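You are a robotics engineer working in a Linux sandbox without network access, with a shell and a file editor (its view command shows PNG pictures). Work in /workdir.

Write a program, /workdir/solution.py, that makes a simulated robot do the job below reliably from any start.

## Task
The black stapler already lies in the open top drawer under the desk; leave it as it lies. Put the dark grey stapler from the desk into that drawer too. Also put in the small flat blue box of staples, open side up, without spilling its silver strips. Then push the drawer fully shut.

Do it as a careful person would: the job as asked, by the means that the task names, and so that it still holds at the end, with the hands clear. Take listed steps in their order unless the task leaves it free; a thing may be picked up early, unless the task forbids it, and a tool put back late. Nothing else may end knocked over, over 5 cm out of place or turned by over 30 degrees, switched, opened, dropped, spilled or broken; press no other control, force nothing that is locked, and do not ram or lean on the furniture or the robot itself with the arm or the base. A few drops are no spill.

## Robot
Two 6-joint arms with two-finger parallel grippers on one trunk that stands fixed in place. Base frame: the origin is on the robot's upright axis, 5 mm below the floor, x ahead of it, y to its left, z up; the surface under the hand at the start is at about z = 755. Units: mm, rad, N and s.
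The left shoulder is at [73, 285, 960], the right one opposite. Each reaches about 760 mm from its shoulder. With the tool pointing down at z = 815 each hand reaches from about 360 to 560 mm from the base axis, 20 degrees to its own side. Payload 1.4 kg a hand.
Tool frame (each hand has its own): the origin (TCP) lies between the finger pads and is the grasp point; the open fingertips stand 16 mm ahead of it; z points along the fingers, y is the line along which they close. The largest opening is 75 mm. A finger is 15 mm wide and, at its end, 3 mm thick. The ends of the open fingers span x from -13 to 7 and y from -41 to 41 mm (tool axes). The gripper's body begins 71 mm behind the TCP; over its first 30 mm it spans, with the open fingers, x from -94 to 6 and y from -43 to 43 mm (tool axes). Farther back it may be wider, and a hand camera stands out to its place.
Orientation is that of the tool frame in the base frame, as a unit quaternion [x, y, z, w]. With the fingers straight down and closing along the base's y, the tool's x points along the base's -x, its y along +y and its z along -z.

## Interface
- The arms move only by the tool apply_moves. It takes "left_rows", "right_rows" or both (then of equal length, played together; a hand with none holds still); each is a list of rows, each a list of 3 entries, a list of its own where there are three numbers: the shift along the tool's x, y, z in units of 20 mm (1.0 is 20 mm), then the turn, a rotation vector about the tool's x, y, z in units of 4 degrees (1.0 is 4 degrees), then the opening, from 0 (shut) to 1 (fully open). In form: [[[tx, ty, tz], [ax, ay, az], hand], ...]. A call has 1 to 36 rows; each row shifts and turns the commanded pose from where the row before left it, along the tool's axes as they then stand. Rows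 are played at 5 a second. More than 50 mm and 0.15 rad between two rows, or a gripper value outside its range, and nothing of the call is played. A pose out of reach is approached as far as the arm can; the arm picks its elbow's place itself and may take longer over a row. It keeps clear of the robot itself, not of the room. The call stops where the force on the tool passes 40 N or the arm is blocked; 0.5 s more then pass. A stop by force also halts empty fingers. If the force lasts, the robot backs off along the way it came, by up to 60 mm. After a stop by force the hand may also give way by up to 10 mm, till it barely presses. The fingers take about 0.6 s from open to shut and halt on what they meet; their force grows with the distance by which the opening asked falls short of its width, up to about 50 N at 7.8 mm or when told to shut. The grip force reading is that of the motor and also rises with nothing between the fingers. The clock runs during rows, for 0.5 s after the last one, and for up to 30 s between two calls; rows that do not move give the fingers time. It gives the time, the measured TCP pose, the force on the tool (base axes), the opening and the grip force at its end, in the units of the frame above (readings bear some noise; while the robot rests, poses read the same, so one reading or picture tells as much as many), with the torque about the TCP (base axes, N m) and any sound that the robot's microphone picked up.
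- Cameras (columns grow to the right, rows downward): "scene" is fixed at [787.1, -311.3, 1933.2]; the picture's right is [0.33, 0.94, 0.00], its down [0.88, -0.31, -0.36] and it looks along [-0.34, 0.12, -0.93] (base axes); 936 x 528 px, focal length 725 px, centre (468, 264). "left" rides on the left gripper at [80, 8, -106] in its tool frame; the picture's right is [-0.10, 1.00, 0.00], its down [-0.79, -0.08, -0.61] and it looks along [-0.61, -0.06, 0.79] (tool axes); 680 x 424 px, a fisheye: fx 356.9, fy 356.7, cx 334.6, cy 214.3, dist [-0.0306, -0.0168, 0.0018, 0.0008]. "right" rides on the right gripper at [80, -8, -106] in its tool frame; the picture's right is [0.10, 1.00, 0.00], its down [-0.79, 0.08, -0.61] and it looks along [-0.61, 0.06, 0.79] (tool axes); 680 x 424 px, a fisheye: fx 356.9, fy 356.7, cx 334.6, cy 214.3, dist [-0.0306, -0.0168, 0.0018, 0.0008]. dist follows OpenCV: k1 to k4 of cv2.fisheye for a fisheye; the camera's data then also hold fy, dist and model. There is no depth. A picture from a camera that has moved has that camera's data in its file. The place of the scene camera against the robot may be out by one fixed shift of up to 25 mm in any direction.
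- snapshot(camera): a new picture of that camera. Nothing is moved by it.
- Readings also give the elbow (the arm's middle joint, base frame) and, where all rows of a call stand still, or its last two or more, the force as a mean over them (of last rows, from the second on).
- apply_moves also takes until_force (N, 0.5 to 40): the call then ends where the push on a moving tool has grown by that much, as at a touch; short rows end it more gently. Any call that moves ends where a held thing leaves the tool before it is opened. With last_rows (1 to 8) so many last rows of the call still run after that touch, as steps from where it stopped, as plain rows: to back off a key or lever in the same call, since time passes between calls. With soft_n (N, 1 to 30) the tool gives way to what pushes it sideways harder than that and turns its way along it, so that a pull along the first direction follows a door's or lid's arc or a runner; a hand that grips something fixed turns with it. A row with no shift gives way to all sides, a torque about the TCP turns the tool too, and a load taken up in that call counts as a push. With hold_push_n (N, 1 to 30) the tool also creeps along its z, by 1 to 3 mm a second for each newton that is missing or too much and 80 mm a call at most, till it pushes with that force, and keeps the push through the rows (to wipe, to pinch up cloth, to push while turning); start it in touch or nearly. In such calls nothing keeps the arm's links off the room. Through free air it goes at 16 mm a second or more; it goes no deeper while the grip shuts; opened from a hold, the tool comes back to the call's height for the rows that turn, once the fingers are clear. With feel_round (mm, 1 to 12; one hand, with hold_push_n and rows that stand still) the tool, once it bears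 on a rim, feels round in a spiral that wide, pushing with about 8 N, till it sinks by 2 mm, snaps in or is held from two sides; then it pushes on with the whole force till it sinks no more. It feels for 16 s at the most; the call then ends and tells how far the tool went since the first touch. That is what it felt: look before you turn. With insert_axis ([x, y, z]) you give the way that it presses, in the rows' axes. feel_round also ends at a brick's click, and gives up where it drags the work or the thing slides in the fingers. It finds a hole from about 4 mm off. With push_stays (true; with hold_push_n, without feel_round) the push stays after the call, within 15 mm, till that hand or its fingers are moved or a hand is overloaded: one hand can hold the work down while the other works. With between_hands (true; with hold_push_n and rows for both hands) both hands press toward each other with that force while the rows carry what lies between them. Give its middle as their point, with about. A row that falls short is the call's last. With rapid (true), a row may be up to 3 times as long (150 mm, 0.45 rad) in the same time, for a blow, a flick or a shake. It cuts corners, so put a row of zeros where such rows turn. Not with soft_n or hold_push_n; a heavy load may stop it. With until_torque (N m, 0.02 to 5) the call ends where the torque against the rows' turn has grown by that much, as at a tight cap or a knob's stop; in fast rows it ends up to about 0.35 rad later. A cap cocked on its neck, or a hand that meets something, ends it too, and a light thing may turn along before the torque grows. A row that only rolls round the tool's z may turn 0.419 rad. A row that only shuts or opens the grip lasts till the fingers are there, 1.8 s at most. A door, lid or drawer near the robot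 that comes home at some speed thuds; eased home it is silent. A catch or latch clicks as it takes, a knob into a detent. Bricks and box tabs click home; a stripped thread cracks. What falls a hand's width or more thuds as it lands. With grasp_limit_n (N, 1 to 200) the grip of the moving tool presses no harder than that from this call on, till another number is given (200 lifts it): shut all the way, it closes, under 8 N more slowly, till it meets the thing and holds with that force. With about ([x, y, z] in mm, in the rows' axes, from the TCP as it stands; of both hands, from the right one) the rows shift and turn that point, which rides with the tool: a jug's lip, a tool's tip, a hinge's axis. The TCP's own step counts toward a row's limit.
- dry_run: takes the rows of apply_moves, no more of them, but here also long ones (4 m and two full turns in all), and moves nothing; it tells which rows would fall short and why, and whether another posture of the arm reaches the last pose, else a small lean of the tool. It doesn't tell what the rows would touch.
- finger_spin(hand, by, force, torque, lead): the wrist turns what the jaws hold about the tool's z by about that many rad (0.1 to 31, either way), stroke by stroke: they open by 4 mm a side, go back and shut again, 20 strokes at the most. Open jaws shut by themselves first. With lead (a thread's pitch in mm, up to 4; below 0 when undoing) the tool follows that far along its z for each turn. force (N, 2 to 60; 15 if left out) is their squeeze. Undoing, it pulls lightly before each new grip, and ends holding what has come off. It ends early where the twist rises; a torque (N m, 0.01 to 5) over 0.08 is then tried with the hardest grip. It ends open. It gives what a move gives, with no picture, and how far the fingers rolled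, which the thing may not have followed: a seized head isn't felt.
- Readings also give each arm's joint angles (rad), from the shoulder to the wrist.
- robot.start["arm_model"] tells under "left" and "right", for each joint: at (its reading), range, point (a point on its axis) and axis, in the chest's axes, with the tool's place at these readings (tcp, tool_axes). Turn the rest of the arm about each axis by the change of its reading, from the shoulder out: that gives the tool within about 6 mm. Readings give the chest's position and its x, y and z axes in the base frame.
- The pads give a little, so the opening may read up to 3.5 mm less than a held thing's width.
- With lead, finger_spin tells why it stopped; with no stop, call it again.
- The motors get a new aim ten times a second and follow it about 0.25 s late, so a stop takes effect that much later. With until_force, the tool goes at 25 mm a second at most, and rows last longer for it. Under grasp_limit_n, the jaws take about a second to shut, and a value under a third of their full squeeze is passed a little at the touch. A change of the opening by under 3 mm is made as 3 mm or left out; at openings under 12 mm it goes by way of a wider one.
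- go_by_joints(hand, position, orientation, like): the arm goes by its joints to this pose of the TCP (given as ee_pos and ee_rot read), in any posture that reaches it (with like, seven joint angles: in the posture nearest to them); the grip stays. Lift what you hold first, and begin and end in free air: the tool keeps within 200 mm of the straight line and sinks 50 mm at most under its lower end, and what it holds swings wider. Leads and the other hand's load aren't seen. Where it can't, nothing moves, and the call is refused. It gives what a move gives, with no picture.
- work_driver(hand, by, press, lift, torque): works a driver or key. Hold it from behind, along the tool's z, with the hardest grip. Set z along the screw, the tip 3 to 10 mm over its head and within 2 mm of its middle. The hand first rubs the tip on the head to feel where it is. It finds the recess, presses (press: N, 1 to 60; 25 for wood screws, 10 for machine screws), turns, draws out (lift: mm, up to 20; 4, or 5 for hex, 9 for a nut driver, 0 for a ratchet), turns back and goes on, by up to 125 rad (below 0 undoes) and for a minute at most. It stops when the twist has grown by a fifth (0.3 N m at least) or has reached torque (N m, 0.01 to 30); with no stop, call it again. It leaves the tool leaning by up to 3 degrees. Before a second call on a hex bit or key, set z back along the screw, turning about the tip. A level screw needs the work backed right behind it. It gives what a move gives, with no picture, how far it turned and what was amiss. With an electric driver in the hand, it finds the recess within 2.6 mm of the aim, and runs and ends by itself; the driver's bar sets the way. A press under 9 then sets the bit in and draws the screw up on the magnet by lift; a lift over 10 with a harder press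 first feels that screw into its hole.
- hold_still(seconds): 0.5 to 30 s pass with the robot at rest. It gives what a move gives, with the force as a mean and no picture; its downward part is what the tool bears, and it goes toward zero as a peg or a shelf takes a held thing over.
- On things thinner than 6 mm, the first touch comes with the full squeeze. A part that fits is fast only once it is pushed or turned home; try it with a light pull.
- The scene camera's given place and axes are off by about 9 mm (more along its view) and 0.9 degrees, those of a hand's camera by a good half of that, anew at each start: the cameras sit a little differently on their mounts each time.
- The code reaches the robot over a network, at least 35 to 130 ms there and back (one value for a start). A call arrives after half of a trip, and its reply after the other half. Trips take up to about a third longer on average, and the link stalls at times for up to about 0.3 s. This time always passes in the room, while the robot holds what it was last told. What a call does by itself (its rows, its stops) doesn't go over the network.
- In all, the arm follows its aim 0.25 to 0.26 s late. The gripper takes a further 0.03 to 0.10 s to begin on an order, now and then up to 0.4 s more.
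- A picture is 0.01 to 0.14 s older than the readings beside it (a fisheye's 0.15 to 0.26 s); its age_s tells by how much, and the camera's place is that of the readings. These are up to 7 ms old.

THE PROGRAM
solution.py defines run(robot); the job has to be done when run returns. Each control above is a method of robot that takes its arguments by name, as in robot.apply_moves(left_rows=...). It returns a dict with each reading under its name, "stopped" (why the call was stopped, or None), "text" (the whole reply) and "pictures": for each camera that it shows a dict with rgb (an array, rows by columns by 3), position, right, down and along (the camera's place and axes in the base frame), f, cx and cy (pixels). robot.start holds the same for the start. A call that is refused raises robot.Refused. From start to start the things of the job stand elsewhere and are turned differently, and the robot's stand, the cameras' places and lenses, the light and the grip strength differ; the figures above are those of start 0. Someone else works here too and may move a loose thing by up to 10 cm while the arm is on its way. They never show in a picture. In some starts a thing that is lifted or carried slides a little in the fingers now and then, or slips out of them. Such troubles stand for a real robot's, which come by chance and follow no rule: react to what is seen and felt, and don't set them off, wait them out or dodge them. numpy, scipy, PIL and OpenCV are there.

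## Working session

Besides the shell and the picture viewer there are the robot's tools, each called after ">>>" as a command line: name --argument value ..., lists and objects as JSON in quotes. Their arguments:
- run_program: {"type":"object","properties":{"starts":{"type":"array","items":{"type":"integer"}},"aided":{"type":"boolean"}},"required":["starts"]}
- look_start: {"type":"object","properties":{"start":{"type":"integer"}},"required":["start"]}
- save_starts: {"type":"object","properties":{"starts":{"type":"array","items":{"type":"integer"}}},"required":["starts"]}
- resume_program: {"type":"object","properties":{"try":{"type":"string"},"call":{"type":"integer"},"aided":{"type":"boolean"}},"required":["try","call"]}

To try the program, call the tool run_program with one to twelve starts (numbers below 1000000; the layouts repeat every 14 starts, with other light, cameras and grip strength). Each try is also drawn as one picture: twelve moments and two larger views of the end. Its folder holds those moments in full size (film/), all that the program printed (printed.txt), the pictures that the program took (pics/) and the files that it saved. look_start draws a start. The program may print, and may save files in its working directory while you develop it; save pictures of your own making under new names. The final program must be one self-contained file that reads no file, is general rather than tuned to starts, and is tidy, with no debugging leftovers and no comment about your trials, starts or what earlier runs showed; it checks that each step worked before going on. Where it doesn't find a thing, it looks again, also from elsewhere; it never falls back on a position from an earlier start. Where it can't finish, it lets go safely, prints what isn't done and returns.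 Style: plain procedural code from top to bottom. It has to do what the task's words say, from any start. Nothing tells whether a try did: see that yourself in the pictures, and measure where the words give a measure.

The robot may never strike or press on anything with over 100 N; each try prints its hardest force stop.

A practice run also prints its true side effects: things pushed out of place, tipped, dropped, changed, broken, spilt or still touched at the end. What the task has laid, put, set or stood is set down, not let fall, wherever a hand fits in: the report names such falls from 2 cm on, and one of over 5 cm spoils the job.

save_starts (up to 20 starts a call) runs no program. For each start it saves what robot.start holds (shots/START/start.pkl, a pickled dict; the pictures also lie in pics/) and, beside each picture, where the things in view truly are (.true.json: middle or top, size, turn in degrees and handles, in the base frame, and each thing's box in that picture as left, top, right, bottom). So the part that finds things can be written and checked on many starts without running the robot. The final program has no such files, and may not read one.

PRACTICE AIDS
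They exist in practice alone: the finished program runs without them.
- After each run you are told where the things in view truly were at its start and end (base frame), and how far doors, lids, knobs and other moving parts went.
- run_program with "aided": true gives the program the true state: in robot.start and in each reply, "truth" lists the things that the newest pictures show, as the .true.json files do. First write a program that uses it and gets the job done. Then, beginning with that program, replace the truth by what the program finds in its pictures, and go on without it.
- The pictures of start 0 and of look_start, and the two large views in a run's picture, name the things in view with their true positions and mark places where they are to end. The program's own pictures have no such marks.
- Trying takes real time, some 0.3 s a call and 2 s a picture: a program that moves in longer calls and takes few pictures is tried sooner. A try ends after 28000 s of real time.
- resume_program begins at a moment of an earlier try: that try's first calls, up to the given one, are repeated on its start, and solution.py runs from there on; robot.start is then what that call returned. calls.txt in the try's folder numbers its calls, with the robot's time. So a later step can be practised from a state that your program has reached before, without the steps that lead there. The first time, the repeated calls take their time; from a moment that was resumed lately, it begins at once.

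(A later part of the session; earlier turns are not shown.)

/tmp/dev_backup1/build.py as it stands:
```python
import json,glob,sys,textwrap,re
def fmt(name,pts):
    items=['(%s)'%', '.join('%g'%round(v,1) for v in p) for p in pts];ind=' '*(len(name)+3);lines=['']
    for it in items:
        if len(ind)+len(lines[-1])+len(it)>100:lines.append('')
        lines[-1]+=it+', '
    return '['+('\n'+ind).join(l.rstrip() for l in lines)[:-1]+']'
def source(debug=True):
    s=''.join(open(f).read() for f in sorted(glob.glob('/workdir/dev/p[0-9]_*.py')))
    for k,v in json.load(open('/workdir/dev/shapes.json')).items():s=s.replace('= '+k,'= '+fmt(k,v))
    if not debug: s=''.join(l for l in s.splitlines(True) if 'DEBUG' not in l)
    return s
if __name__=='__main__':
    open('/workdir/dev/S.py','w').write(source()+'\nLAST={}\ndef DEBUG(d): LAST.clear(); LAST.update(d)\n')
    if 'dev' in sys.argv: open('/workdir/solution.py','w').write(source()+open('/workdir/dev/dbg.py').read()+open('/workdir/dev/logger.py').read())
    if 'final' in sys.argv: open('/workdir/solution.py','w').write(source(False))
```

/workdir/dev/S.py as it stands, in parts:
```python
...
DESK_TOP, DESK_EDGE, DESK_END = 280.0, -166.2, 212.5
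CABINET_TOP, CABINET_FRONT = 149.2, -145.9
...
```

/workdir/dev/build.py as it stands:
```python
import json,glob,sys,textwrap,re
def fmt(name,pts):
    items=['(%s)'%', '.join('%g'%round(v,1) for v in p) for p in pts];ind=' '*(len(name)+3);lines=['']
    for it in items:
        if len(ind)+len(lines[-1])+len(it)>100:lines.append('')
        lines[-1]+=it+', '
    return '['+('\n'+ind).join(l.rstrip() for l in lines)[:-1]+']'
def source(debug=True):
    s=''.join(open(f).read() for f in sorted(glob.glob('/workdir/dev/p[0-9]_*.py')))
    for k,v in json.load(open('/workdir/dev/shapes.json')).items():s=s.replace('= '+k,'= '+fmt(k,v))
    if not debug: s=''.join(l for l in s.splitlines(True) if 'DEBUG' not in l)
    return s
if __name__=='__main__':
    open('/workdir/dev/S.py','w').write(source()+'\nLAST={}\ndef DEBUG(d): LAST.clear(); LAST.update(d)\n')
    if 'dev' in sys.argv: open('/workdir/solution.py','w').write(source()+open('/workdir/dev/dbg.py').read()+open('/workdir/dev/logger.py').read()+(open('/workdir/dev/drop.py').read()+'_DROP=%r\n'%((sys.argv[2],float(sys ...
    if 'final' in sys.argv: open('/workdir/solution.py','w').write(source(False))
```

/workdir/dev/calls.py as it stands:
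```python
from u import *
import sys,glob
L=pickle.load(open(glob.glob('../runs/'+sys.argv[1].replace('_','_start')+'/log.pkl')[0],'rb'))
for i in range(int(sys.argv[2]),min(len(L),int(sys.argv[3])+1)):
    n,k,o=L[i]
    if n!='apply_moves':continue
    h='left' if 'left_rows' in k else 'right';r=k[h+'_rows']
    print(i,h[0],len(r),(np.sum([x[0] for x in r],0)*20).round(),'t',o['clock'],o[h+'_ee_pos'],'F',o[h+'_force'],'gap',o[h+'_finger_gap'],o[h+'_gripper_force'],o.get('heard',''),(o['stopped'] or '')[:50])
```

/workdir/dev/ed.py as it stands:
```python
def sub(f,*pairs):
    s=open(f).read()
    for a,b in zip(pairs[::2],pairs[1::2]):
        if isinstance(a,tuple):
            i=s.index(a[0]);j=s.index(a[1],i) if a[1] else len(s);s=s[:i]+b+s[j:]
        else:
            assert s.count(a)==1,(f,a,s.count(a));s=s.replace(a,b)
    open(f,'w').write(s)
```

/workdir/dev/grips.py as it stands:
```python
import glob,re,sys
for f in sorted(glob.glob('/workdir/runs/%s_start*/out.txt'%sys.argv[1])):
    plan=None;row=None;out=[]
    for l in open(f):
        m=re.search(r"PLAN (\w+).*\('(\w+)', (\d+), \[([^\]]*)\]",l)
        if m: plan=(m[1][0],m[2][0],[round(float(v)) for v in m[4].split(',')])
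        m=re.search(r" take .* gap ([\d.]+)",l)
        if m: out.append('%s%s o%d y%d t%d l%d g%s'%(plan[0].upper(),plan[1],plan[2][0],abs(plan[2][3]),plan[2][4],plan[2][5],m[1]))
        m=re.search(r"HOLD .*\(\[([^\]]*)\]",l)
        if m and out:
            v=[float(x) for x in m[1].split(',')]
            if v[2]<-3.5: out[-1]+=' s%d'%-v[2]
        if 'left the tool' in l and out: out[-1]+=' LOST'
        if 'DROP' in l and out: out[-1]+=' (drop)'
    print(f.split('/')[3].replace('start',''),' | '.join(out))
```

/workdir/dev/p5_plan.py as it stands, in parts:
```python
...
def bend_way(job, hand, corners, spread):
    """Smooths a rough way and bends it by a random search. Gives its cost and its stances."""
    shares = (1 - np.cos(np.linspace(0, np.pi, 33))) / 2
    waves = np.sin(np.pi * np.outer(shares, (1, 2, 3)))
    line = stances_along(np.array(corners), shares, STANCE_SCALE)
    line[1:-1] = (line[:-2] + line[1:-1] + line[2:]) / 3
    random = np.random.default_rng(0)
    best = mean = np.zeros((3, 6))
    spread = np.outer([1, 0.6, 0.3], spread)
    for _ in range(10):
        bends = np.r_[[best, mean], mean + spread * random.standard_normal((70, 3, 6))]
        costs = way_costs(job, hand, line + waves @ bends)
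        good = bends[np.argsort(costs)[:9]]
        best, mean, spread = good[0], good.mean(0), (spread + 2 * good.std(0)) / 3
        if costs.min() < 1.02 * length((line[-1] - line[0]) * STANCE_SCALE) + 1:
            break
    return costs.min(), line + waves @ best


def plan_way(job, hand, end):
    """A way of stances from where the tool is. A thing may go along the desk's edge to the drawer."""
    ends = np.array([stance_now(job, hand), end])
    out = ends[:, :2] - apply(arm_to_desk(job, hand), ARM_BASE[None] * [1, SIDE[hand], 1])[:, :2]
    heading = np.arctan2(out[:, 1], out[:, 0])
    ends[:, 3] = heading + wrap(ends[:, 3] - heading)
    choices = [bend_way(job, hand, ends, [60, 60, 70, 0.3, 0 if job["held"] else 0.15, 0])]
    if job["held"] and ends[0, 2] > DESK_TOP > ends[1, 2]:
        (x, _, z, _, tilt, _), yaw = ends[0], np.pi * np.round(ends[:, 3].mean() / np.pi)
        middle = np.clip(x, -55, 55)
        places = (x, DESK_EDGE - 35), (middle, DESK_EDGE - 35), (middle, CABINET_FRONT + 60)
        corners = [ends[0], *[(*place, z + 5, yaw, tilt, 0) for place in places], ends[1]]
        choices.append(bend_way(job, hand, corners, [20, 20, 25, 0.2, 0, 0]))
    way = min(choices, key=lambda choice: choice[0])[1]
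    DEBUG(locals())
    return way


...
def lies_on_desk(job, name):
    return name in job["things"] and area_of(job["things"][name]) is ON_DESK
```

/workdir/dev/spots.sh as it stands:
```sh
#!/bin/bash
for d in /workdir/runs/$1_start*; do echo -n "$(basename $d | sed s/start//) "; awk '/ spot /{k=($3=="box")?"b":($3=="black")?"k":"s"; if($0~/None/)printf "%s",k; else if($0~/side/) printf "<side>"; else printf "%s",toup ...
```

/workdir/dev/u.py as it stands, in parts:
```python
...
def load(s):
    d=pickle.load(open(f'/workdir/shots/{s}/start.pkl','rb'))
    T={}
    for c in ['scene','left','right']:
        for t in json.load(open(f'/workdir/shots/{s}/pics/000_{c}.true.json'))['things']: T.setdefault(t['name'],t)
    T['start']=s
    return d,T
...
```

View /workdir/dev/v.png

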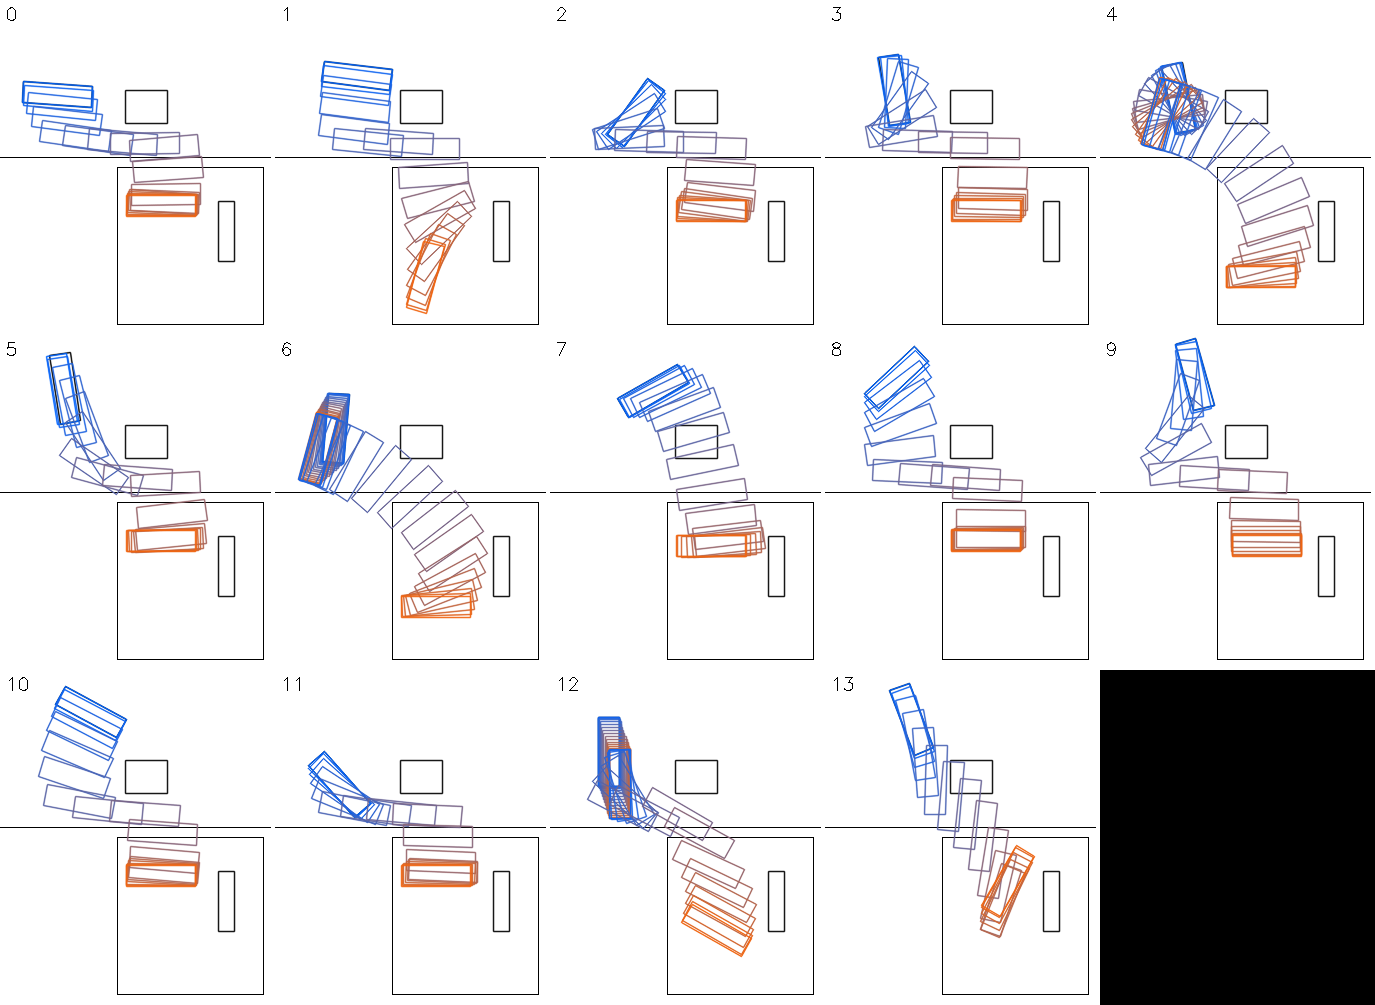

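```bash
cd /workdir/dev; export OMP_NUM_THREADS=1; python3 - <<'EOF'
from ed import sub
sub('p5_plan.py',('''        middle = np.clip(x, -55, 55)''','''    way = min(choices'''),'''        edge, middle = DESK_EDGE - 35, np.clip(x, -55, 55)
        detours = [[(x - 60, y + 30), (x - 60, edge)]] if lies_on_desk(job, "box") else []
        for places in [[(x, edge)]] + detours:
            places = places + [(middle, edge), (middle, CABINET_FRONT + 60)]
            corners = [ends[0], *[(*place, z + 5, yaw, tilt, 0) for place in places], ends[1]]
            choices.append(bend_way(job, hand, corners, [20, 20, 25, 0.2, 0, 0]))
''','(x, _, z, _, tilt, _), yaw','(x, y, z, _, tilt, _), yaw','np.pi, 33)','np.pi, 45)')
EOF
python3 build.py; python3 t_route.py | sed 's/| [0-9]* box.*//' | cut -c1-230
```

```text
0 stapler right risk 24 turn -4 len 539 harm 358 lack 0 hang -0 top 44 t 3.2 
1 stapler right risk 39 turn -82 len 650 harm 607 lack 1 hang 14 top 55 t 3.2 
2 stapler right risk 21 turn 55 len 612 harm 453 lack 1 hang 14 top 69 t 3.4 
3 stapler right risk 22 turn 100 len 719 harm 460 lack 0 hang 15 top 61 t 3.3 
4 stapler right risk 53 turn -153 len 407 harm 135 lack 0 hang 31 top 35 t 1.1 | 4 stapler left risk 29 turn 75 len 573 harm 1319 lack 0 hang 15 top 83 t 3.5 
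5 stapler right risk 70 turn -81 len 729 harm 527 lack 1 hang 13 top 67 t 3.3 
6 stapler right risk 62 turn 10 len 61 harm 21 lack 0 hang 45 top 35 t 1.1 | 6 stapler left risk 36 turn 75 len 575 harm 1445 lack 0 hang 16 top 77 t 3.2 
7 stapler right risk 20 turn 30 len 517 harm 1116 lack 0 hang 7 top 85 t 3.4 
8 stapler right risk 27 turn 43 len 667 harm 477 lack 0 hang 15 top 69 t 3.2 
9 stapler right risk 21 turn 106 len 763 harm 620 lack 0 hang 17 top 79 t 3.1 
10 stapler right risk 15 turn -28 len 633 harm 438 lack 0 hang 15 top 57 t 3.3 
11 stapler right risk 33 turn -48 len 534 harm 397 lack 0 hang 15 top 52 t 3.2 
12 stapler right risk 88 turn 0 len 68 harm 24 lack 0 hang 45 top 35 t 1.0 | 12 stapler left risk 66 turn -60 len 555 harm 769 lack 1 hang 14 top 65 t 3.0 
13 stapler right risk 26 turn 51 len 587 harm 1288 lack 2 hang 12 top 80 t 3.1 
```

View /workdir/dev/v.png

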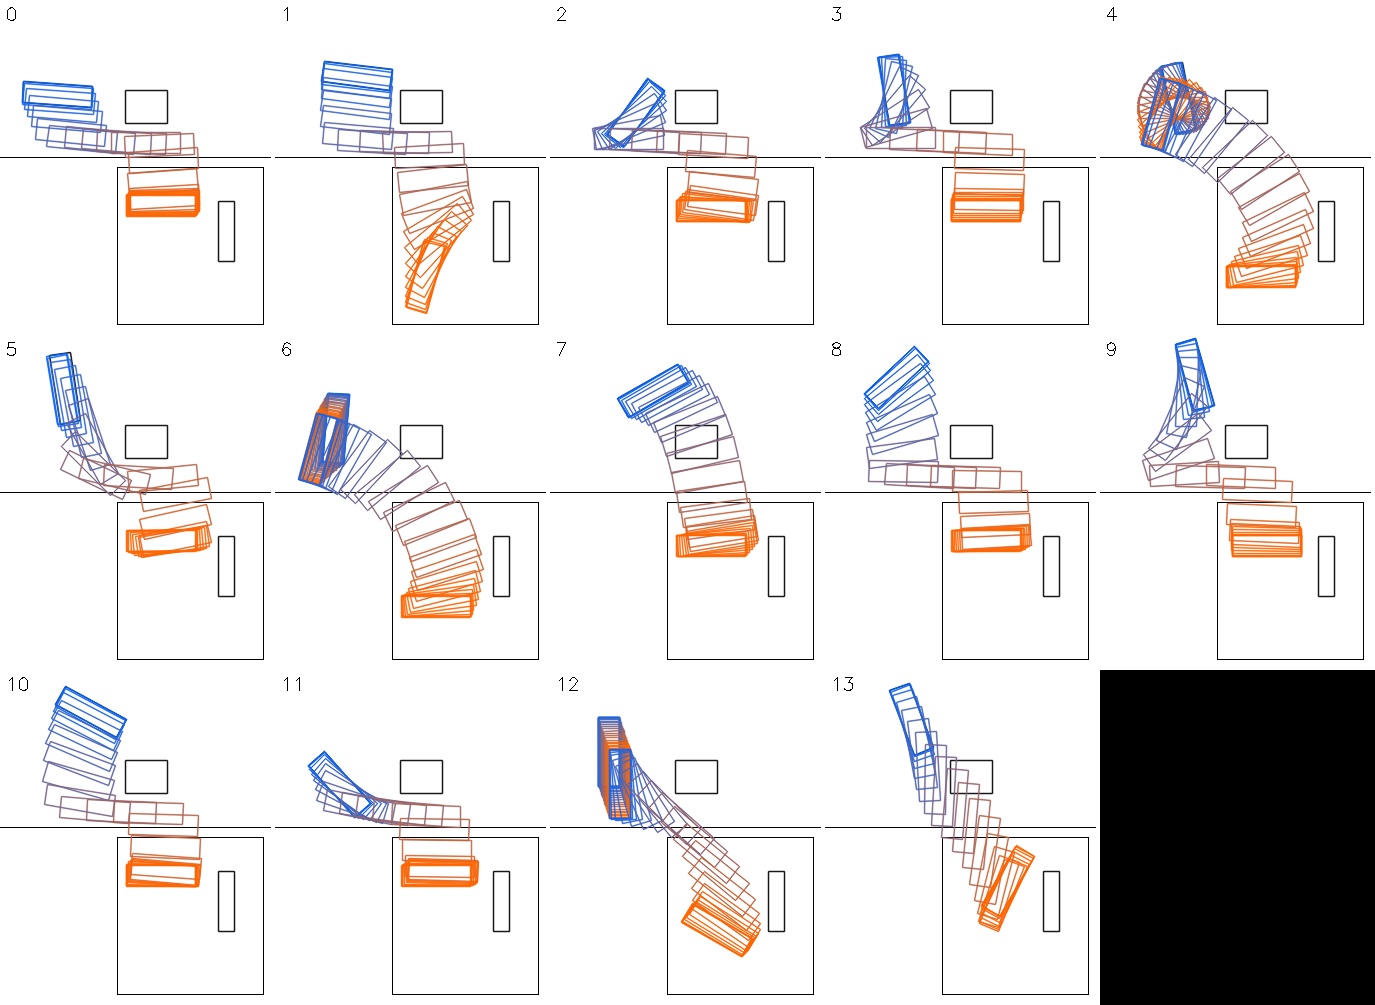

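```bash
cd /workdir/dev; export OMP_NUM_THREADS=1; python3 - <<'EOF'
from ed import sub
sub('p5_plan.py',('''        edge, middle = DESK_EDGE - 35''','''    way = min(choices'''),'''        middle = np.clip(x, -55, 55)
        places = (x, DESK_EDGE - 35), (middle, DESK_EDGE - 35), (middle, CABINET_FRONT + 60)
        corners = [ends[0], *[(*place, z + 5, yaw, tilt, 0) for place in places], ends[1]]
        choices.append(bend_way(job, hand, corners, [20, 20, 25, 0.2, 0, 0]))
''','(x, y, z, _, tilt, _), yaw','(x, _, z, _, tilt, _), yaw','np.pi, 45)','np.pi, 33)')
EOF
python3 build.py dev
```

```text
(no output)
```

>>> run_program --starts '[203,217,223,214,216,231]' --aided true

```text
start 203: the program ran to its end; ended at 163 s after 97 calls; force stops 0; side effects: none; picture: runs/019_start203/film.png
truly, at the start (base frame, mm): grey stapler middle [242.0, -441.0, 757.0], turned 54.0 degrees; top desk drawer top [454.0, -93.0, 461.0], turned 174.0 degrees; staple box middle [339.0, -348.0, 748.0], turned 174.0 degrees; top drawer middle [457.0, -80.0, 488.0], slid to 341.0 (shut 0.0, open 350.0); grey stapler lever middle [236.0, -436.0, 785.0], turned to -0.0 degrees (shut 0.0, open 10.0); grey stapler tray middle [233.0, -434.0, 768.0], slid to 0.2 (shut 0.0, open 82.0); grey stapler magazine middle [245.0, -443.0, 772.0], turned to 0.0 degrees (shut 0.0, open 6.0); staple strip middle [313.0, -348.0, 748.0], turned 177.0 degrees; staple strip middle [339.0, -350.0, 748.0], turned 174.0 degrees; staple strip middle [364.0, -351.0, 748.0], turned 171.0 degrees; grey stapler release button middle [299.0, -482.0, 756.0], slid to -0.0 (shut 0.0, open 3.0); drawer key middle [321.0, 104.0, 570.0], turned to 0.0 degrees (shut 0.0, open 90.0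)
truly, at the end (base frame, mm): top drawer middle [421.0, -419.0, 488.0], slid to -0.0 (shut 0.0, open 350.0); drawer key middle [285.0, -235.0, 570.0], turned to 0.0 degrees (shut 0.0, open 90.0)
truly, parts that move: top drawer slides from 0 (shut) to 350 (open) mm: 341 at the start, -0 to 341 on the way, -0 at the end; grey stapler lever turns from 0 (shut) to 10 (open) degrees: -0 at the start, -0 to -0 on the way, -0 at the end; grey stapler tray slides from 0 (shut) to 82 (open) mm: 0.2 at the start, 0.2 to 0.2 on the way, 0.2 at the end; grey stapler magazine turns from 0 (shut) to 6 (open) degrees: 0 at the start, 0 to 0 on the way, 0 at the end; grey stapler release button slides from 0 (shut) to 3 (open) mm: -0 at the start, -0 to -0 on the way, -0 at the end; drawer key turns from 0 (shut) to 90 (open) degrees: 0 at the start, 0 to 0 on the way, 0 at the end; black stapler lever turns from 0 (shut) to 12 (open) degrees: -0 at the start, -0 to -0 on the way, -0 at the end; black stapler tray slides from 0 (shut) to 82 (open) mm: 0.2 at the start, 0.2 to 0.2 on the way, 0.2 at the end
Done: both things are in the drawer and it is shut. | cpu 31 s

start 217: the program ran to its end; ended at 134 s after 86 calls; force stops 0; side effects: none; picture: runs/019_start217/film.png
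truly, at the start (base frame, mm): grey stapler middle [242.0, -441.0, 772.0], turned 54.0 degrees; top desk drawer top [454.0, -93.0, 476.0], turned 174.0 degrees; staple box middle [339.0, -348.0, 763.0], turned 174.0 degrees; top drawer middle [457.0, -80.0, 503.0], slid to 341.0 (shut 0.0, open 350.0); grey stapler lever middle [236.0, -436.0, 800.0], turned to -0.0 degrees (shut 0.0, open 10.0); staple strip middle [313.0, -348.0, 763.0], turned 177.0 degrees; staple strip middle [339.0, -350.0, 763.0], turned 174.0 degrees; grey stapler tray middle [233.0, -434.0, 783.0], slid to 0.2 (shut 0.0, open 82.0); grey stapler magazine middle [245.0, -443.0, 788.0], turned to 0.0 degrees (shut 0.0, open 6.0); staple strip middle [364.0, -351.0, 763.0], turned 171.0 degrees; grey stapler release button middle [299.0, -482.0, 772.0], slid to -0.0 (shut 0.0, open 3.0); drawer key middle [321.0, 104.0, 586.0], turned to 0.0 degrees (shut 0.0, open 90.0)
truly, at the end (base frame, mm): top drawer middle [421.0, -419.0, 503.0], slid to -0.0 (shut 0.0, open 350.0); drawer key middle [285.0, -235.0, 586.0], turned to 0.0 degrees (shut 0.0, open 90.0)
truly, parts that move: top drawer slides from 0 (shut) to 350 (open) mm: 341 at the start, -0 to 341 on the way, -0 at the end; grey stapler lever turns from 0 (shut) to 10 (open) degrees: -0 at the start, -0 to -0 on the way, -0 at the end; grey stapler tray slides from 0 (shut) to 82 (open) mm: 0.2 at the start, 0.1 to 0.2 on the way, 0.1 at the end; grey stapler magazine turns from 0 (shut) to 6 (open) degrees: 0 at the start, 0 to 0 on the way, 0 at the end; grey stapler release button slides from 0 (shut) to 3 (open) mm: -0 at the start, -0 to -0 on the way, -0 at the end; drawer key turns from 0 (shut) to 90 (open) degrees: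 0 at the start, 0 to 0 on the way, 0 at the end; black stapler lever turns from 0 (shut) to 12 (open) degrees: -0 at the start, -0 to -0 on the way, -0 at the end; middle drawer slides from 0 (shut) to 350 (open) mm: 0 at the start, 0 to 0 on the way, 0 at the end
Done: both things are in the drawer and it is shut. | cpu 26 s

start 223: the program ran to its end; ended at 160 s after 93 calls; force stops 0; side effects: none; picture: runs/019_start223/film.png
truly, at the start (base frame, mm): grey stapler middle [228.0, -417.0, 773.0], turned 156.0 degrees; top desk drawer top [455.0, -47.0, 477.0], turned 177.0 degrees; staple box middle [352.0, -308.0, 764.0], turned 177.0 degrees; top drawer middle [456.0, -33.0, 504.0], slid to 341.0 (shut 0.0, open 350.0); grey stapler release button middle [257.0, -353.0, 773.0], slid to -0.0 (shut 0.0, open 3.0); staple strip middle [326.0, -308.0, 764.0], turned 180.0 degrees; grey stapler lever middle [225.0, -424.0, 801.0], turned to -0.0 degrees (shut 0.0, open 10.0); staple strip middle [352.0, -309.0, 764.0], turned 177.0 degrees; staple strip middle [378.0, -309.0, 764.0], turned 174.0 degrees; drawer key middle [312.0, 144.0, 586.0], turned to 0.0 degrees (shut 0.0, open 90.0)
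truly, at the end (base frame, mm): top drawer middle [438.0, -373.0, 504.0], slid to -0.0 (shut 0.0, open 350.0); drawer key middle [293.0, -197.0, 586.0], turned to 0.0 degrees (shut 0.0, open 90.0); white box lid middle [443.0, -853.0, 941.0], turned 177.0 degrees
truly, parts that move: top drawer slides from 0 (shut) to 350 (open) mm: 341 at the start, -0 to 341.1 on the way, -0 at the end; grey stapler release button slides from 0 (shut) to 3 (open) mm: -0 at the start, -0 to -0 on the way, -0 at the end; grey stapler lever turns from 0 (shut) to 10 (open) degrees: -0 at the start, -0 to -0 on the way, -0 at the end; drawer key turns from 0 (shut) to 90 (open) degrees: 0 at the start, 0 to 0 on the way, 0 at the end; grey stapler tray slides from 0 (shut) to 82 (open) mm: 0.2 at the start, 0.2 to 0.2 on the way, 0.2 at the end; black stapler lever turns from 0 (shut) to 12 (open) degrees: -0 at the start, -0 to -0 on the way, -0 at the end; middle drawer slides from 0 (shut) to 350 (open) mm: 0 at the start, 0 to 0 on the way, 0 at the end; lock bar slides from 0 (shut) to 6 (open) mm: -0 at the start, -0 to -0 on the way, -0 at the end
Done: both things are in the drawer and it is shut. | cpu 45 s

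start 214: the program ran to its end; ended at 335 s after 172 calls; force stops 0; side effects: none; picture: runs/019_start214/film.png
truly, at the start (base frame, mm): grey stapler middle [297.0, -256.0, 774.0], turned -8.0 degrees; top desk drawer top [502.0, 41.0, 478.0], turned -176.0 degrees; staple box middle [431.0, -230.0, 765.0], turned -176.0 degrees; top drawer middle [503.0, 55.0, 505.0], slid to 341.0 (shut 0.0, open 350.0); grey stapler lever middle [298.0, -248.0, 802.0], turned to -0.0 degrees (shut 0.0, open 10.0); grey stapler tray middle [299.0, -244.0, 785.0], slid to 0.2 (shut 0.0, open 82.0); staple strip middle [405.0, -233.0, 765.0], turned -173.0 degrees; staple strip middle [431.0, -231.0, 765.0], turned -176.0 degrees; staple strip middle [457.0, -228.0, 765.0], turned -179.0 degrees; drawer key middle [339.0, 214.0, 587.0], turned to 0.0 degrees (shut 0.0, open 90.0)
truly, at the end (base frame, mm): top drawer middle [524.0, -285.0, 505.0], slid to -0.0 (shut 0.0, open 350.0); desk lamp middle [155.0, -773.0, 986.0], turned -86.0 degrees; desk lamp switch middle [229.0, -815.0, 780.0], slid to -0.0 (shut 0.0, open 2.0); desk lamp plug middle [361.0, -875.0, 928.0], turned -176.0 degrees; white box lid middle [584.0, -761.0, 942.0], turned -176.0 degrees; desk lamp cord middle [355.0, -839.0, 802.0]
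truly, parts that move: top drawer slides from 0 (shut) to 350 (open) mm: 341 at the start, 0 to 341 on the way, -0 at the end; grey stapler lever turns from 0 (shut) to 10 (open) degrees: -0 at the start, -0 to -0 on the way, -0 at the end; grey stapler tray slides from 0 (shut) to 82 (open) mm: 0.2 at the start, 0.1 to 0.2 on the way, 0.2 at the end; drawer key turns from 0 (shut) to 90 (open) degrees: 0 at the start, 0 to 0 on the way, 0 at the end; grey stapler release button slides from 0 (shut) to 3 (open) mm: -0 at the start, -0 to -0 on the way, -0 at the end; black stapler lever turns from 0 (shut) to 12 (open) degrees: -0 at the start, -0 to -0 on the way, -0 at the end; black stapler tray slides from 0 (shut) to 82 (open) mm: 0.2 at the start, 0.2 to 0.2 on the way, 0.2 at the end; grey stapler magazine turns from 0 (shut) to 6 (open) degrees: 0 at the start, 0 to 0 on the way, 0 at the end
Done: both things are in the drawer and it is shut. | cpu 86 s

start 216: the program ran to its end; ended at 166 s after 94 calls; force stops 0; side effects: none; picture: runs/019_start216/film.png
truly, at the start (base frame, mm): grey stapler middle [298.0, -267.0, 767.0], turned -171.0 degrees; top desk drawer top [534.0, 45.0, 471.0], turned -176.0 degrees; staple box middle [467.0, -227.0, 758.0], turned -176.0 degrees; top drawer middle [534.0, 59.0, 498.0], slid to 341.0 (shut 0.0, open 350.0); grey stapler lever middle [300.0, -275.0, 795.0], turned to -0.0 degrees (shut 0.0, open 10.0); grey stapler release button middle [288.0, -198.0, 766.0], slid to -0.0 (shut 0.0, open 3.0); staple strip middle [441.0, -231.0, 758.0], turned -173.0 degrees; staple strip middle [467.0, -228.0, 758.0], turned -176.0 degrees; staple strip middle [493.0, -225.0, 758.0],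 turned -179.0 degrees; drawer key middle [367.0, 215.0, 580.0], turned to 0.0 degrees (shut 0.0, open 90.0)
truly, at the end (base frame, mm): top drawer middle [560.0, -281.0, 498.0], slid to -0.0 (shut 0.0, open 350.0); desk lamp middle [199.0, -775.0, 979.0], turned -86.0 degrees; desk lamp switch middle [275.0, -816.0, 773.0], slid to -0.0 (shut 0.0, open 2.0); invoice top sheet middle [-79.0, -556.0, 751.0], its own corners [[-20.0, -442.0, 751.0], [-166.0, -461.0, 751.0], [-139.0, -669.0, 751.0], [8.0, -650.0, 751.0]], 100% lying open; invoice bottom sheet middle [-84.0, -553.0, 751.0], its own corners [[-27.0, -438.0, 751.0], [-173.0, -461.0, 751.0], [-140.0, -668.0, 751.0], [6.0, -645.0, 751.0]], 100% lying open; desk lamp plug middle [407.0, -874.0, 921.0], turned -176.0 degrees; desk lamp cord middle [401.0, -838.0, 795.0]
truly, parts that move: top drawer slides from 0 (shut) to 350 (open) mm: 341 at the start, -0 to 341 on the way, -0 at the end; grey stapler lever turns from 0 (shut) to 10 (open) degrees: -0 at the start, -0 to -0 on the way, -0 at the end; grey stapler release button slides from 0 (shut) to 3 (open) mm: -0 at the start, -0 to -0 on the way, -0 at the end; drawer key turns from 0 (shut) to 90 (open) degrees: 0 at the start, 0 to 0 on the way, 0 at the end; black stapler lever turns from 0 (shut) to 12 (open) degrees: -0 at the start, -0 to -0 on the way, -0 at the end; black stapler magazine turns from 0 (shut) to 8 (open) degrees: 0 at the start, 0 to 0 on the way, 0 at the end; black stapler tray slides from 0 (shut) to 82 (open) mm: 0.2 at the start, 0.2 to 0.2 on the way, 0.2 at the end; middle drawer slides from 0 (shut) to 350 (open) mm: 0 at the start, 0 to 0 on the way, 0 at the end
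Done: both things are in the drawer and it is shut. | cpu 42 s

start 231: the program ran to its end; ended at 162 s after 95 calls; force stops 0; side effects: none; picture: runs/019_start231/film.png
truly, at the start (base frame, mm): grey stapler middle [242.0, -441.0, 763.0], turned 54.0 degrees; top desk drawer top [454.0, -93.0, 467.0], turned 174.0 degrees; staple box middle [339.0, -348.0, 754.0], turned 174.0 degrees; top drawer middle [457.0, -80.0, 493.0], slid to 341.0 (shut 0.0, open 350.0); grey stapler lever middle [236.0, -436.0, 791.0], turned to -0.0 degrees (shut 0.0, open 10.0); grey stapler magazine middle [245.0, -443.0, 778.0], turned to 0.0 degrees (shut 0.0, open 6.0); grey stapler tray middle [233.0, -434.0, 774.0], slid to 0.2 (shut 0.0, open 82.0); staple strip middle [313.0, -348.0, 754.0], turned 177.0 degrees; staple strip middle [339.0, -349.0, 754.0], turned 174.0 degrees; staple strip middle [364.0, -351.0, 754.0], turned 171.0 degrees; drawer key middle [321.0, 104.0, 576.0], turned to 0.0 degrees (shut 0.0, open 90.0)
truly, at the end (base frame, mm): top drawer middle [421.0, -419.0, 493.0], slid to -0.0 (shut 0.0, open 350.0); drawer key middle [285.0, -235.0, 576.0], turned to 0.0 degrees (shut 0.0, open 90.0)
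truly, parts that move: top drawer slides from 0 (shut) to 350 (open) mm: 341 at the start, 0 to 341 on the way, -0 at the end; grey stapler lever turns from 0 (shut) to 10 (open) degrees: -0 at the start, -0 to -0 on the way, -0 at the end; grey stapler magazine turns from 0 (shut) to 6 (open) degrees: 0 at the start, 0 to 0 on the way, 0 at the end; grey stapler tray slides from 0 (shut) to 82 (open) mm: 0.2 at the start, 0 to 0.2 on the way, 0 at the end; drawer key turns from 0 (shut) to 90 (open) degrees: 0 at the start, 0 to 0 on the way, 0 at the end; black stapler lever turns from 0 (shut) to 12 (open) degrees: -0 at the start, -0 to -0 on the way, -0 at the end; black stapler release button slides from 0 (shut) to 3 (open) mm: -0 at the start, -0 to -0 on the way, -0 at the end; middle drawer slides from 0 (shut) to 350 (open) mm: 0 at the start, 0 to 0 on the way, 0 at the end
Done: both things are in the drawer and it is shut. | cpu 49 s
```

```bash
cd /workdir/dev; export OMP_NUM_THREADS=1; python3 grips.py 019 | cut -c1-220; ./spots.sh 019 | cut -c1-200; grep -h "lacks\|settle" ../runs/019_*/out.txt | cut -c1-150; grep "PLAN\|spot stapler\|TRUE grey\|HOLD stap" ../runs/019_start214/out.txt | cut -c1-130 | head -50
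```

```text
019_203 Sr o24 y180 t-12 l0 g40.5 | Br o0 y0 t0 l0 g64.5
019_214 Sr o0 y180 t0 l0 g40.0 | Sl o0 y0 t30 l0 g40.0 LOST | Sr o0 y0 t0 l0 g40.0 s7 s7 | Sl o0 y180 t30 l0 g39.4 s7 s6 | Br o-15 y0 t6 l0 g64.8
019_216 Sl o-24 y0 t30 l0 g39.3 | Br o15 y180 t18 l0 g64.7
019_217 Sr o24 y180 t-6 l0 g40.5 s5 s6 s7 | Br o0 y0 t0 l0 g64.5
019_223 Sr o0 y180 t0 l0 g39.9 | Br o0 y0 t6 l0 g64.6
019_231 Sr o24 y180 t-12 l0 g40.5 | Br o0 y0 t0 l0 g64.8
019_203 BKS SbSS^S BBB^BBB silver 0.46
019_214 BKsS  SBSS^S SBSS^S  SbSS^S SBSS^S BBB^BbB silver 0.45
019_216 bBKsS  SbSS^S BBB^bbbBbbB silver 0.45
019_217 BKS SBSS^S BBB^BbB silver 0.43
019_223 BKsssS SbSS^S BBB^BbbbB silver 0.49
019_231 bbbBKsssS Sb SBSS^S BBB^BbB silver 0.44
     TRUE grey stapler [-220.0, -278.0, 296.0, 78.0, 0.0]
5  spot stapler None 
6  spot stapler ('stapler', [-224.3, -283.8, 280.0, -0.0, 0.0, 78.9]) 
6 PLAN stapler False ('left', 65, [24.0, -1.3, 20.0, 180.0, 30.0, 8.0], [-25.6, 53.3, 16.0, 60.0, 30.0, 0.0])
6 PLAN stapler True ('right', 53, [0.0, 0.0, 16.0, 180.0, 0.0, 0.0], [-240.0, -252.0, 296.0, 90.0, 0.0, 0.0])
9  spot stapler ('stapler', [-223.3, -285.4, 280.0, -0.0, -0.0, 78.9]) 
11  spot stapler ('stapler', [-223.2, -285.6, 280.0, 0.0, -0.0, 78.7]) 
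13  spot stapler ('stapler', [-222.3, -283.3, 280.0, 0.0, 0.0, 79.0]) 
22 HOLD stapler ([-1.0, 0.3, 1.9, 0.8, 0.7, -0.1], '0.92')
     TRUE grey stapler [-224.0, -282.0, 336.0, 78.0, 1.0]
25 HOLD stapler ([-1.0, 0.5, 1.9, 0.9, 0.8, -0.4], '0.95')
     TRUE grey stapler [-238.0, -249.0, 336.0, -92.0, 1.0]
32 HOLD stapler ([-1.4, 0.5, 2.1, 0.8, 0.7, -0.3], '0.90')
     TRUE grey stapler [-237.0, -247.0, 294.0, -90.0, 0.0]
36  spot stapler ('stapler', [-239.2, -248.6, 280.0, -0.0, -0.0, -89.6]) 
36 PLAN stapler False ('left', 33, [0.0, 0.0, 16.0, -0.0, 30.0, 0.0], [-24.6, 74.1, 16.0, 60.0, 30.0, 0.0])
39  spot stapler ('stapler', [-238.9, -249.2, 280.0, 0.0, -0.0, -90.0]) 
41  spot stapler ('stapler', [-240.8, -248.9, 280.0, -0.0, -0.0, -90.3]) 
44  spot stapler ('stapler', [-240.5, -249.7, 280.0, 0.0, 0.0, -90.1]) 
53 HOLD stapler ([0.4, 0.3, -2.2, -0.1, -3.9, -0.2], '0.91')
     TRUE grey stapler [-243.0, -237.0, 306.0, -91.0, 2.0]
     TRUE grey stapler [-214.0, -211.0, 294.0, -36.0, 0.0]
58  spot stapler ('stapler', [-218.0, -212.0, 280.0, -0.0, -0.0, -35.0]) 
58 PLAN stapler False ('left', 60, [24.0, 0.0, 16.0, -0.0, 30.0, 0.0], [-29.4, 97.3, 16.0, 75.0, 30.0, 0.0])
58 PLAN stapler True ('right', 53, [0.0, 0.0, 16.0, -0.0, 0.0, 0.0], [-240.0, -252.0, 296.0, 90.0, 0.0, 0.0])
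61  spot stapler ('stapler', [-215.5, -212.6, 279.9, 0.1, -0.0, -35.7]) 
63  spot stapler ('stapler', [-215.5, -212.9, 279.9, 0.0, -0.0, -36.0]) 
65  spot stapler ('stapler', [-215.7, -212.5, 280.0, 0.0, -0.0, -35.8]) 
75 HOLD stapler ([2.7, -0.6, 0.4, -1.6, -1.8, -0.8], '0.81')
     TRUE grey stapler [-214.0, -212.0, 332.0, -36.0, 1.0]
78 HOLD stapler ([6.5, -0.4, -7.5, -0.7, -4.8, -1.4], '0.90')
     TRUE grey stapler [-244.0, -239.0, 328.0, 90.0, 2.0]
84 HOLD stapler ([6.7, -0.4, -7.4, -0.2, -5.7, -1.3], '0.93')
     TRUE grey stapler [-239.0, -242.0, 296.0, 90.0, 2.0]
88  spot stapler ('stapler', [-240.8, -245.5, 280.1, 0.0, 0.0, 90.4]) 
88 PLAN stapler False ('left', 33, [0.0, 0.0, 16.0, 180.0, 30.0, 0.0], [-24.6, 74.1, 16.0, 60.0, 30.0, 0.0])
91  spot stapler ('stapler', [-241.4, -245.6, 280.0, -0.0, 0.0, 90.4]) 
93  spot stapler ('stapler', [-241.4, -245.9, 280.0, -0.1, 0.0, 90.4]) 
95  spot stapler ('stapler', [-240.5, -246.7, 280.0, -0.1, 0.0, 90.3]) 
104 HOLD stapler ([6.0, 0.5, -3.1, 1.5, -3.3, 0.9], '0.66')
     TRUE grey stapler [-245.0, -231.0, 310.0, 90.0, 4.0]
107 HOLD stapler ([7.5, 1.0, -7.2, 1.1, -2.6, -0.1], '0.71')
     TRUE grey stapler [-26.0, 69.0, 154.0, -121.0, 1.0]
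109 HOLD stapler ([6.1, -0.8, -6.0, -0.6, 0.1, 0.1], '0.77')
     TRUE grey stapler [-28.0, 73.0, 92.0, -120.0, 2.0]
117 HOLD stapler ([6.5, -0.2, -3.5, 0.4, 0.9, 0.1], '0.66')
     TRUE grey stapler [-26.0, 74.0, 15.0, -121.0, 0.0]
121  spot stapler ('stapler', [-26.8, 68.7, -0.2, -0.1, -0.0, -120.1]) 
121 PLAN box False ('right', 11, [-15.0, 0.0, 16.0, -0.0, 6.0, 0.0], [-94.6, -68.9, 16.0, -0.0, 6.0, 0.0])
     TRUE grey stapler [-26.0, -268.0, 15.0, -120.0, 0.0]
```

```bash
cd /workdir/dev; export OMP_NUM_THREADS=1; python3 calls.py 019_214 45 57 | cut -c1-150; python3 calls.py 019_214 100 107 | cut -c1-150; python3 - <<'EOF'
import pickle
L=pickle.load(open('/workdir/runs/019_start214/log.pkl','rb'))
for i in (52,54,103,105):print(i,L[i][2]['text'][:260].replace('\n',' | '))
EOF
grep -h -A1 "^[0-9]* take" ../runs/01[5679]_*/out.txt >/dev/null; python3 - <<'EOF'
import pickle,glob,numpy as np
out={'left':[],'right':[]}
for f in sorted(glob.glob('/workdir/runs/01[5679]_*/log.pkl')):
    L=pickle.load(open(f,'rb'))
    for i,(n,k,o) in enumerate(L):
        if n=='apply_moves' and 'grasp_limit_n' in k:
            h='left' if 'left_rows' in k else 'right'
            out[h].append((f.split('/')[-2][-3:],k['grasp_limit_n'],round(L[i+1][2][h+'_ee_pos'][2]-o[h+'_ee_pos'][2])))
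print(out['left']);print([r for r in out['right'] if r[2]<35])
EOF
```

```text
45 l 6 [18.  2. 33.] t 86.2 [280.4, -220.7, 810.3] F [-3.6, 7.0, 0.7] gap 65.9 0.0  
46 l 4 [11. -2. 20.] t 87.6 [279.6, -222.0, 787.4] F [3.1, -6.6, 1.3] gap 65.9 0.1  
47 l 2 [2. 0. 4.] t 88.6 [279.1, -221.5, 782.2] F [-0.5, 0.3, 2.4] gap 65.9 0.1  
48 l 2 [2. 0. 4.] t 89.6 [278.9, -222.1, 779.1] F [-1.8, 7.6, 4.9] gap 65.9 0.1  
49 l 2 [2. 0. 4.] t 90.6 [278.7, -222.2, 779.2] F [1.0, -0.6, 4.5] gap 65.9 0.0  
50 l 1 [-4. -0. -7.] t 91.3 [279.2, -222.0, 779.3] F [-2.7, 7.0, 3.9] gap 65.9 0.1  
51 l 3 [-0.  0.  0.] t 93.3 [278.8, -222.1, 779.4] F [2.0, -4.3, 3.2] gap 40.0 36.1  
52 l 6 [-23.   5. -41.] t 95.1 [276.4, -211.1, 796.5] F [1.1, -4.4, -3.8] gap 39.7 35.4  
54 l 36 [-86. 209.  70.] t 102.9 [300.6, -185.7, 867.3] F [1.3, -2.0, 1.3] gap 0.3 0.0  stopped in row 21 (left hand): the held thing left
55 l 2 [0. 0. 0.] t 104.2 [300.3, -185.8, 867.2] F [0.5, -0.5, -0.1] gap 65.6 0.1  
56 l 3 [ -9.   2. -14.] t 105.4 [301.9, -184.2, 884.8] F [-0.8, 0.4, 0.1] gap 65.6 0.0  
57 l 5 [-18.  10. -68.] t 107.0 [293.7, -170.0, 956.9] F [-1.3, 5.3, 0.4] gap 65.6 0.0  
100 l 2 [2. 0. 4.] t 202.2 [278.1, -220.4, 779.4] F [0.4, 0.4, 5.0] gap 65.6 0.2  
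101 l 1 [-4. -0. -7.] t 203.0 [278.5, -220.3, 779.9] F [1.6, -2.4, 2.1] gap 65.6 0.0  
102 l 3 [0. 0. 0.] t 205.4 [278.0, -220.2, 779.6] F [-1.5, 0.6, 1.6] gap 39.4 36.2  
103 l 6 [-24.   5. -41.] t 207.2 [275.7, -208.9, 796.7] F [-0.5, 1.2, -6.2] gap 39.4 35.9  
105 l 36 [-99. 209.  74.] t 218.0 [447.5, -26.0, 782.5] F [-0.5, 0.6, -2.9] gap 39.4 35.8  
106 l 22 [ -2. 121. 183.] t 223.0 [472.1, 112.9, 638.6] F [-4.6, 2.1, 1.7] gap 39.4 35.3  
52 clock: 95.1 | left_ee_pos: [276.4, -211.1, 796.5] | left_ee_rot: [0.667, 0.709, -0.168, 0.156] | left_force: [1.1, -4.4, -3.8] | left_wrist_torque: [0.01, -0.06, 0.0] | left_finger_gap: 39.7 | left_gripper_force: 35.4 | left_joint angles: [1.14, 1.051, 0.0, 0.997, 0.672, 1.
54 clock: 102.9 | left_ee_pos: [300.6, -185.7, 867.3] | left_ee_rot: [0.159, 0.961, -0.037, 0.221] | left_force: [1.3, -2.0, 1.3] | left_wrist_torque: [0.01, 0.03, 0.01] | left_finger_gap: 0.3 | left_gripper_force: 0.0 | left_joint angles: [1.155, 1.012, 0.0, 0.775, 1.037, 1.8
103 clock: 207.2 | left_ee_pos: [275.7, -208.9, 796.7] | left_ee_rot: [0.666, 0.709, -0.17, 0.159] | left_force: [-0.5, 1.2, -6.2] | left_wrist_torque: [-0.09, -0.05, 0.01] | left_finger_gap: 39.4 | left_gripper_force: 35.9 | left_joint angles: [1.138, 1.028, 0.0, 1.038, 0.644,
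105 clock: 218.0 | left_ee_pos: [447.5, -26.0, 782.5] | left_ee_rot: [0.016, 0.976, 0.014, 0.216] | left_force: [-0.5, 0.6, -2.9] | left_wrist_torque: [-0.07, 0.01, -0.08] | left_finger_gap: 39.4 | left_gripper_force: 35.8 | left_joint angles: [0.747, 0.927, 0.0, 1.276, 0.625, 
[('124', 40, 22), ('124', 9, 29), ('130', 40, 1), ('130', 40, 24), ('132', 40, 29), ('138', 40, 19), ('138', 9, 26), ('144', 40, 20), ('146', 40, 21), ('152', 40, 19), ('152', 9, 27), ('214', 40, 17), ('214', 40, 17), ('216', 40, 17)]
[('124', 40, 32), ('124', 9, 28), ('138', 40, 31), ('138', 9, 30), ('152', 40, 32), ('152', 9, 26)]
```

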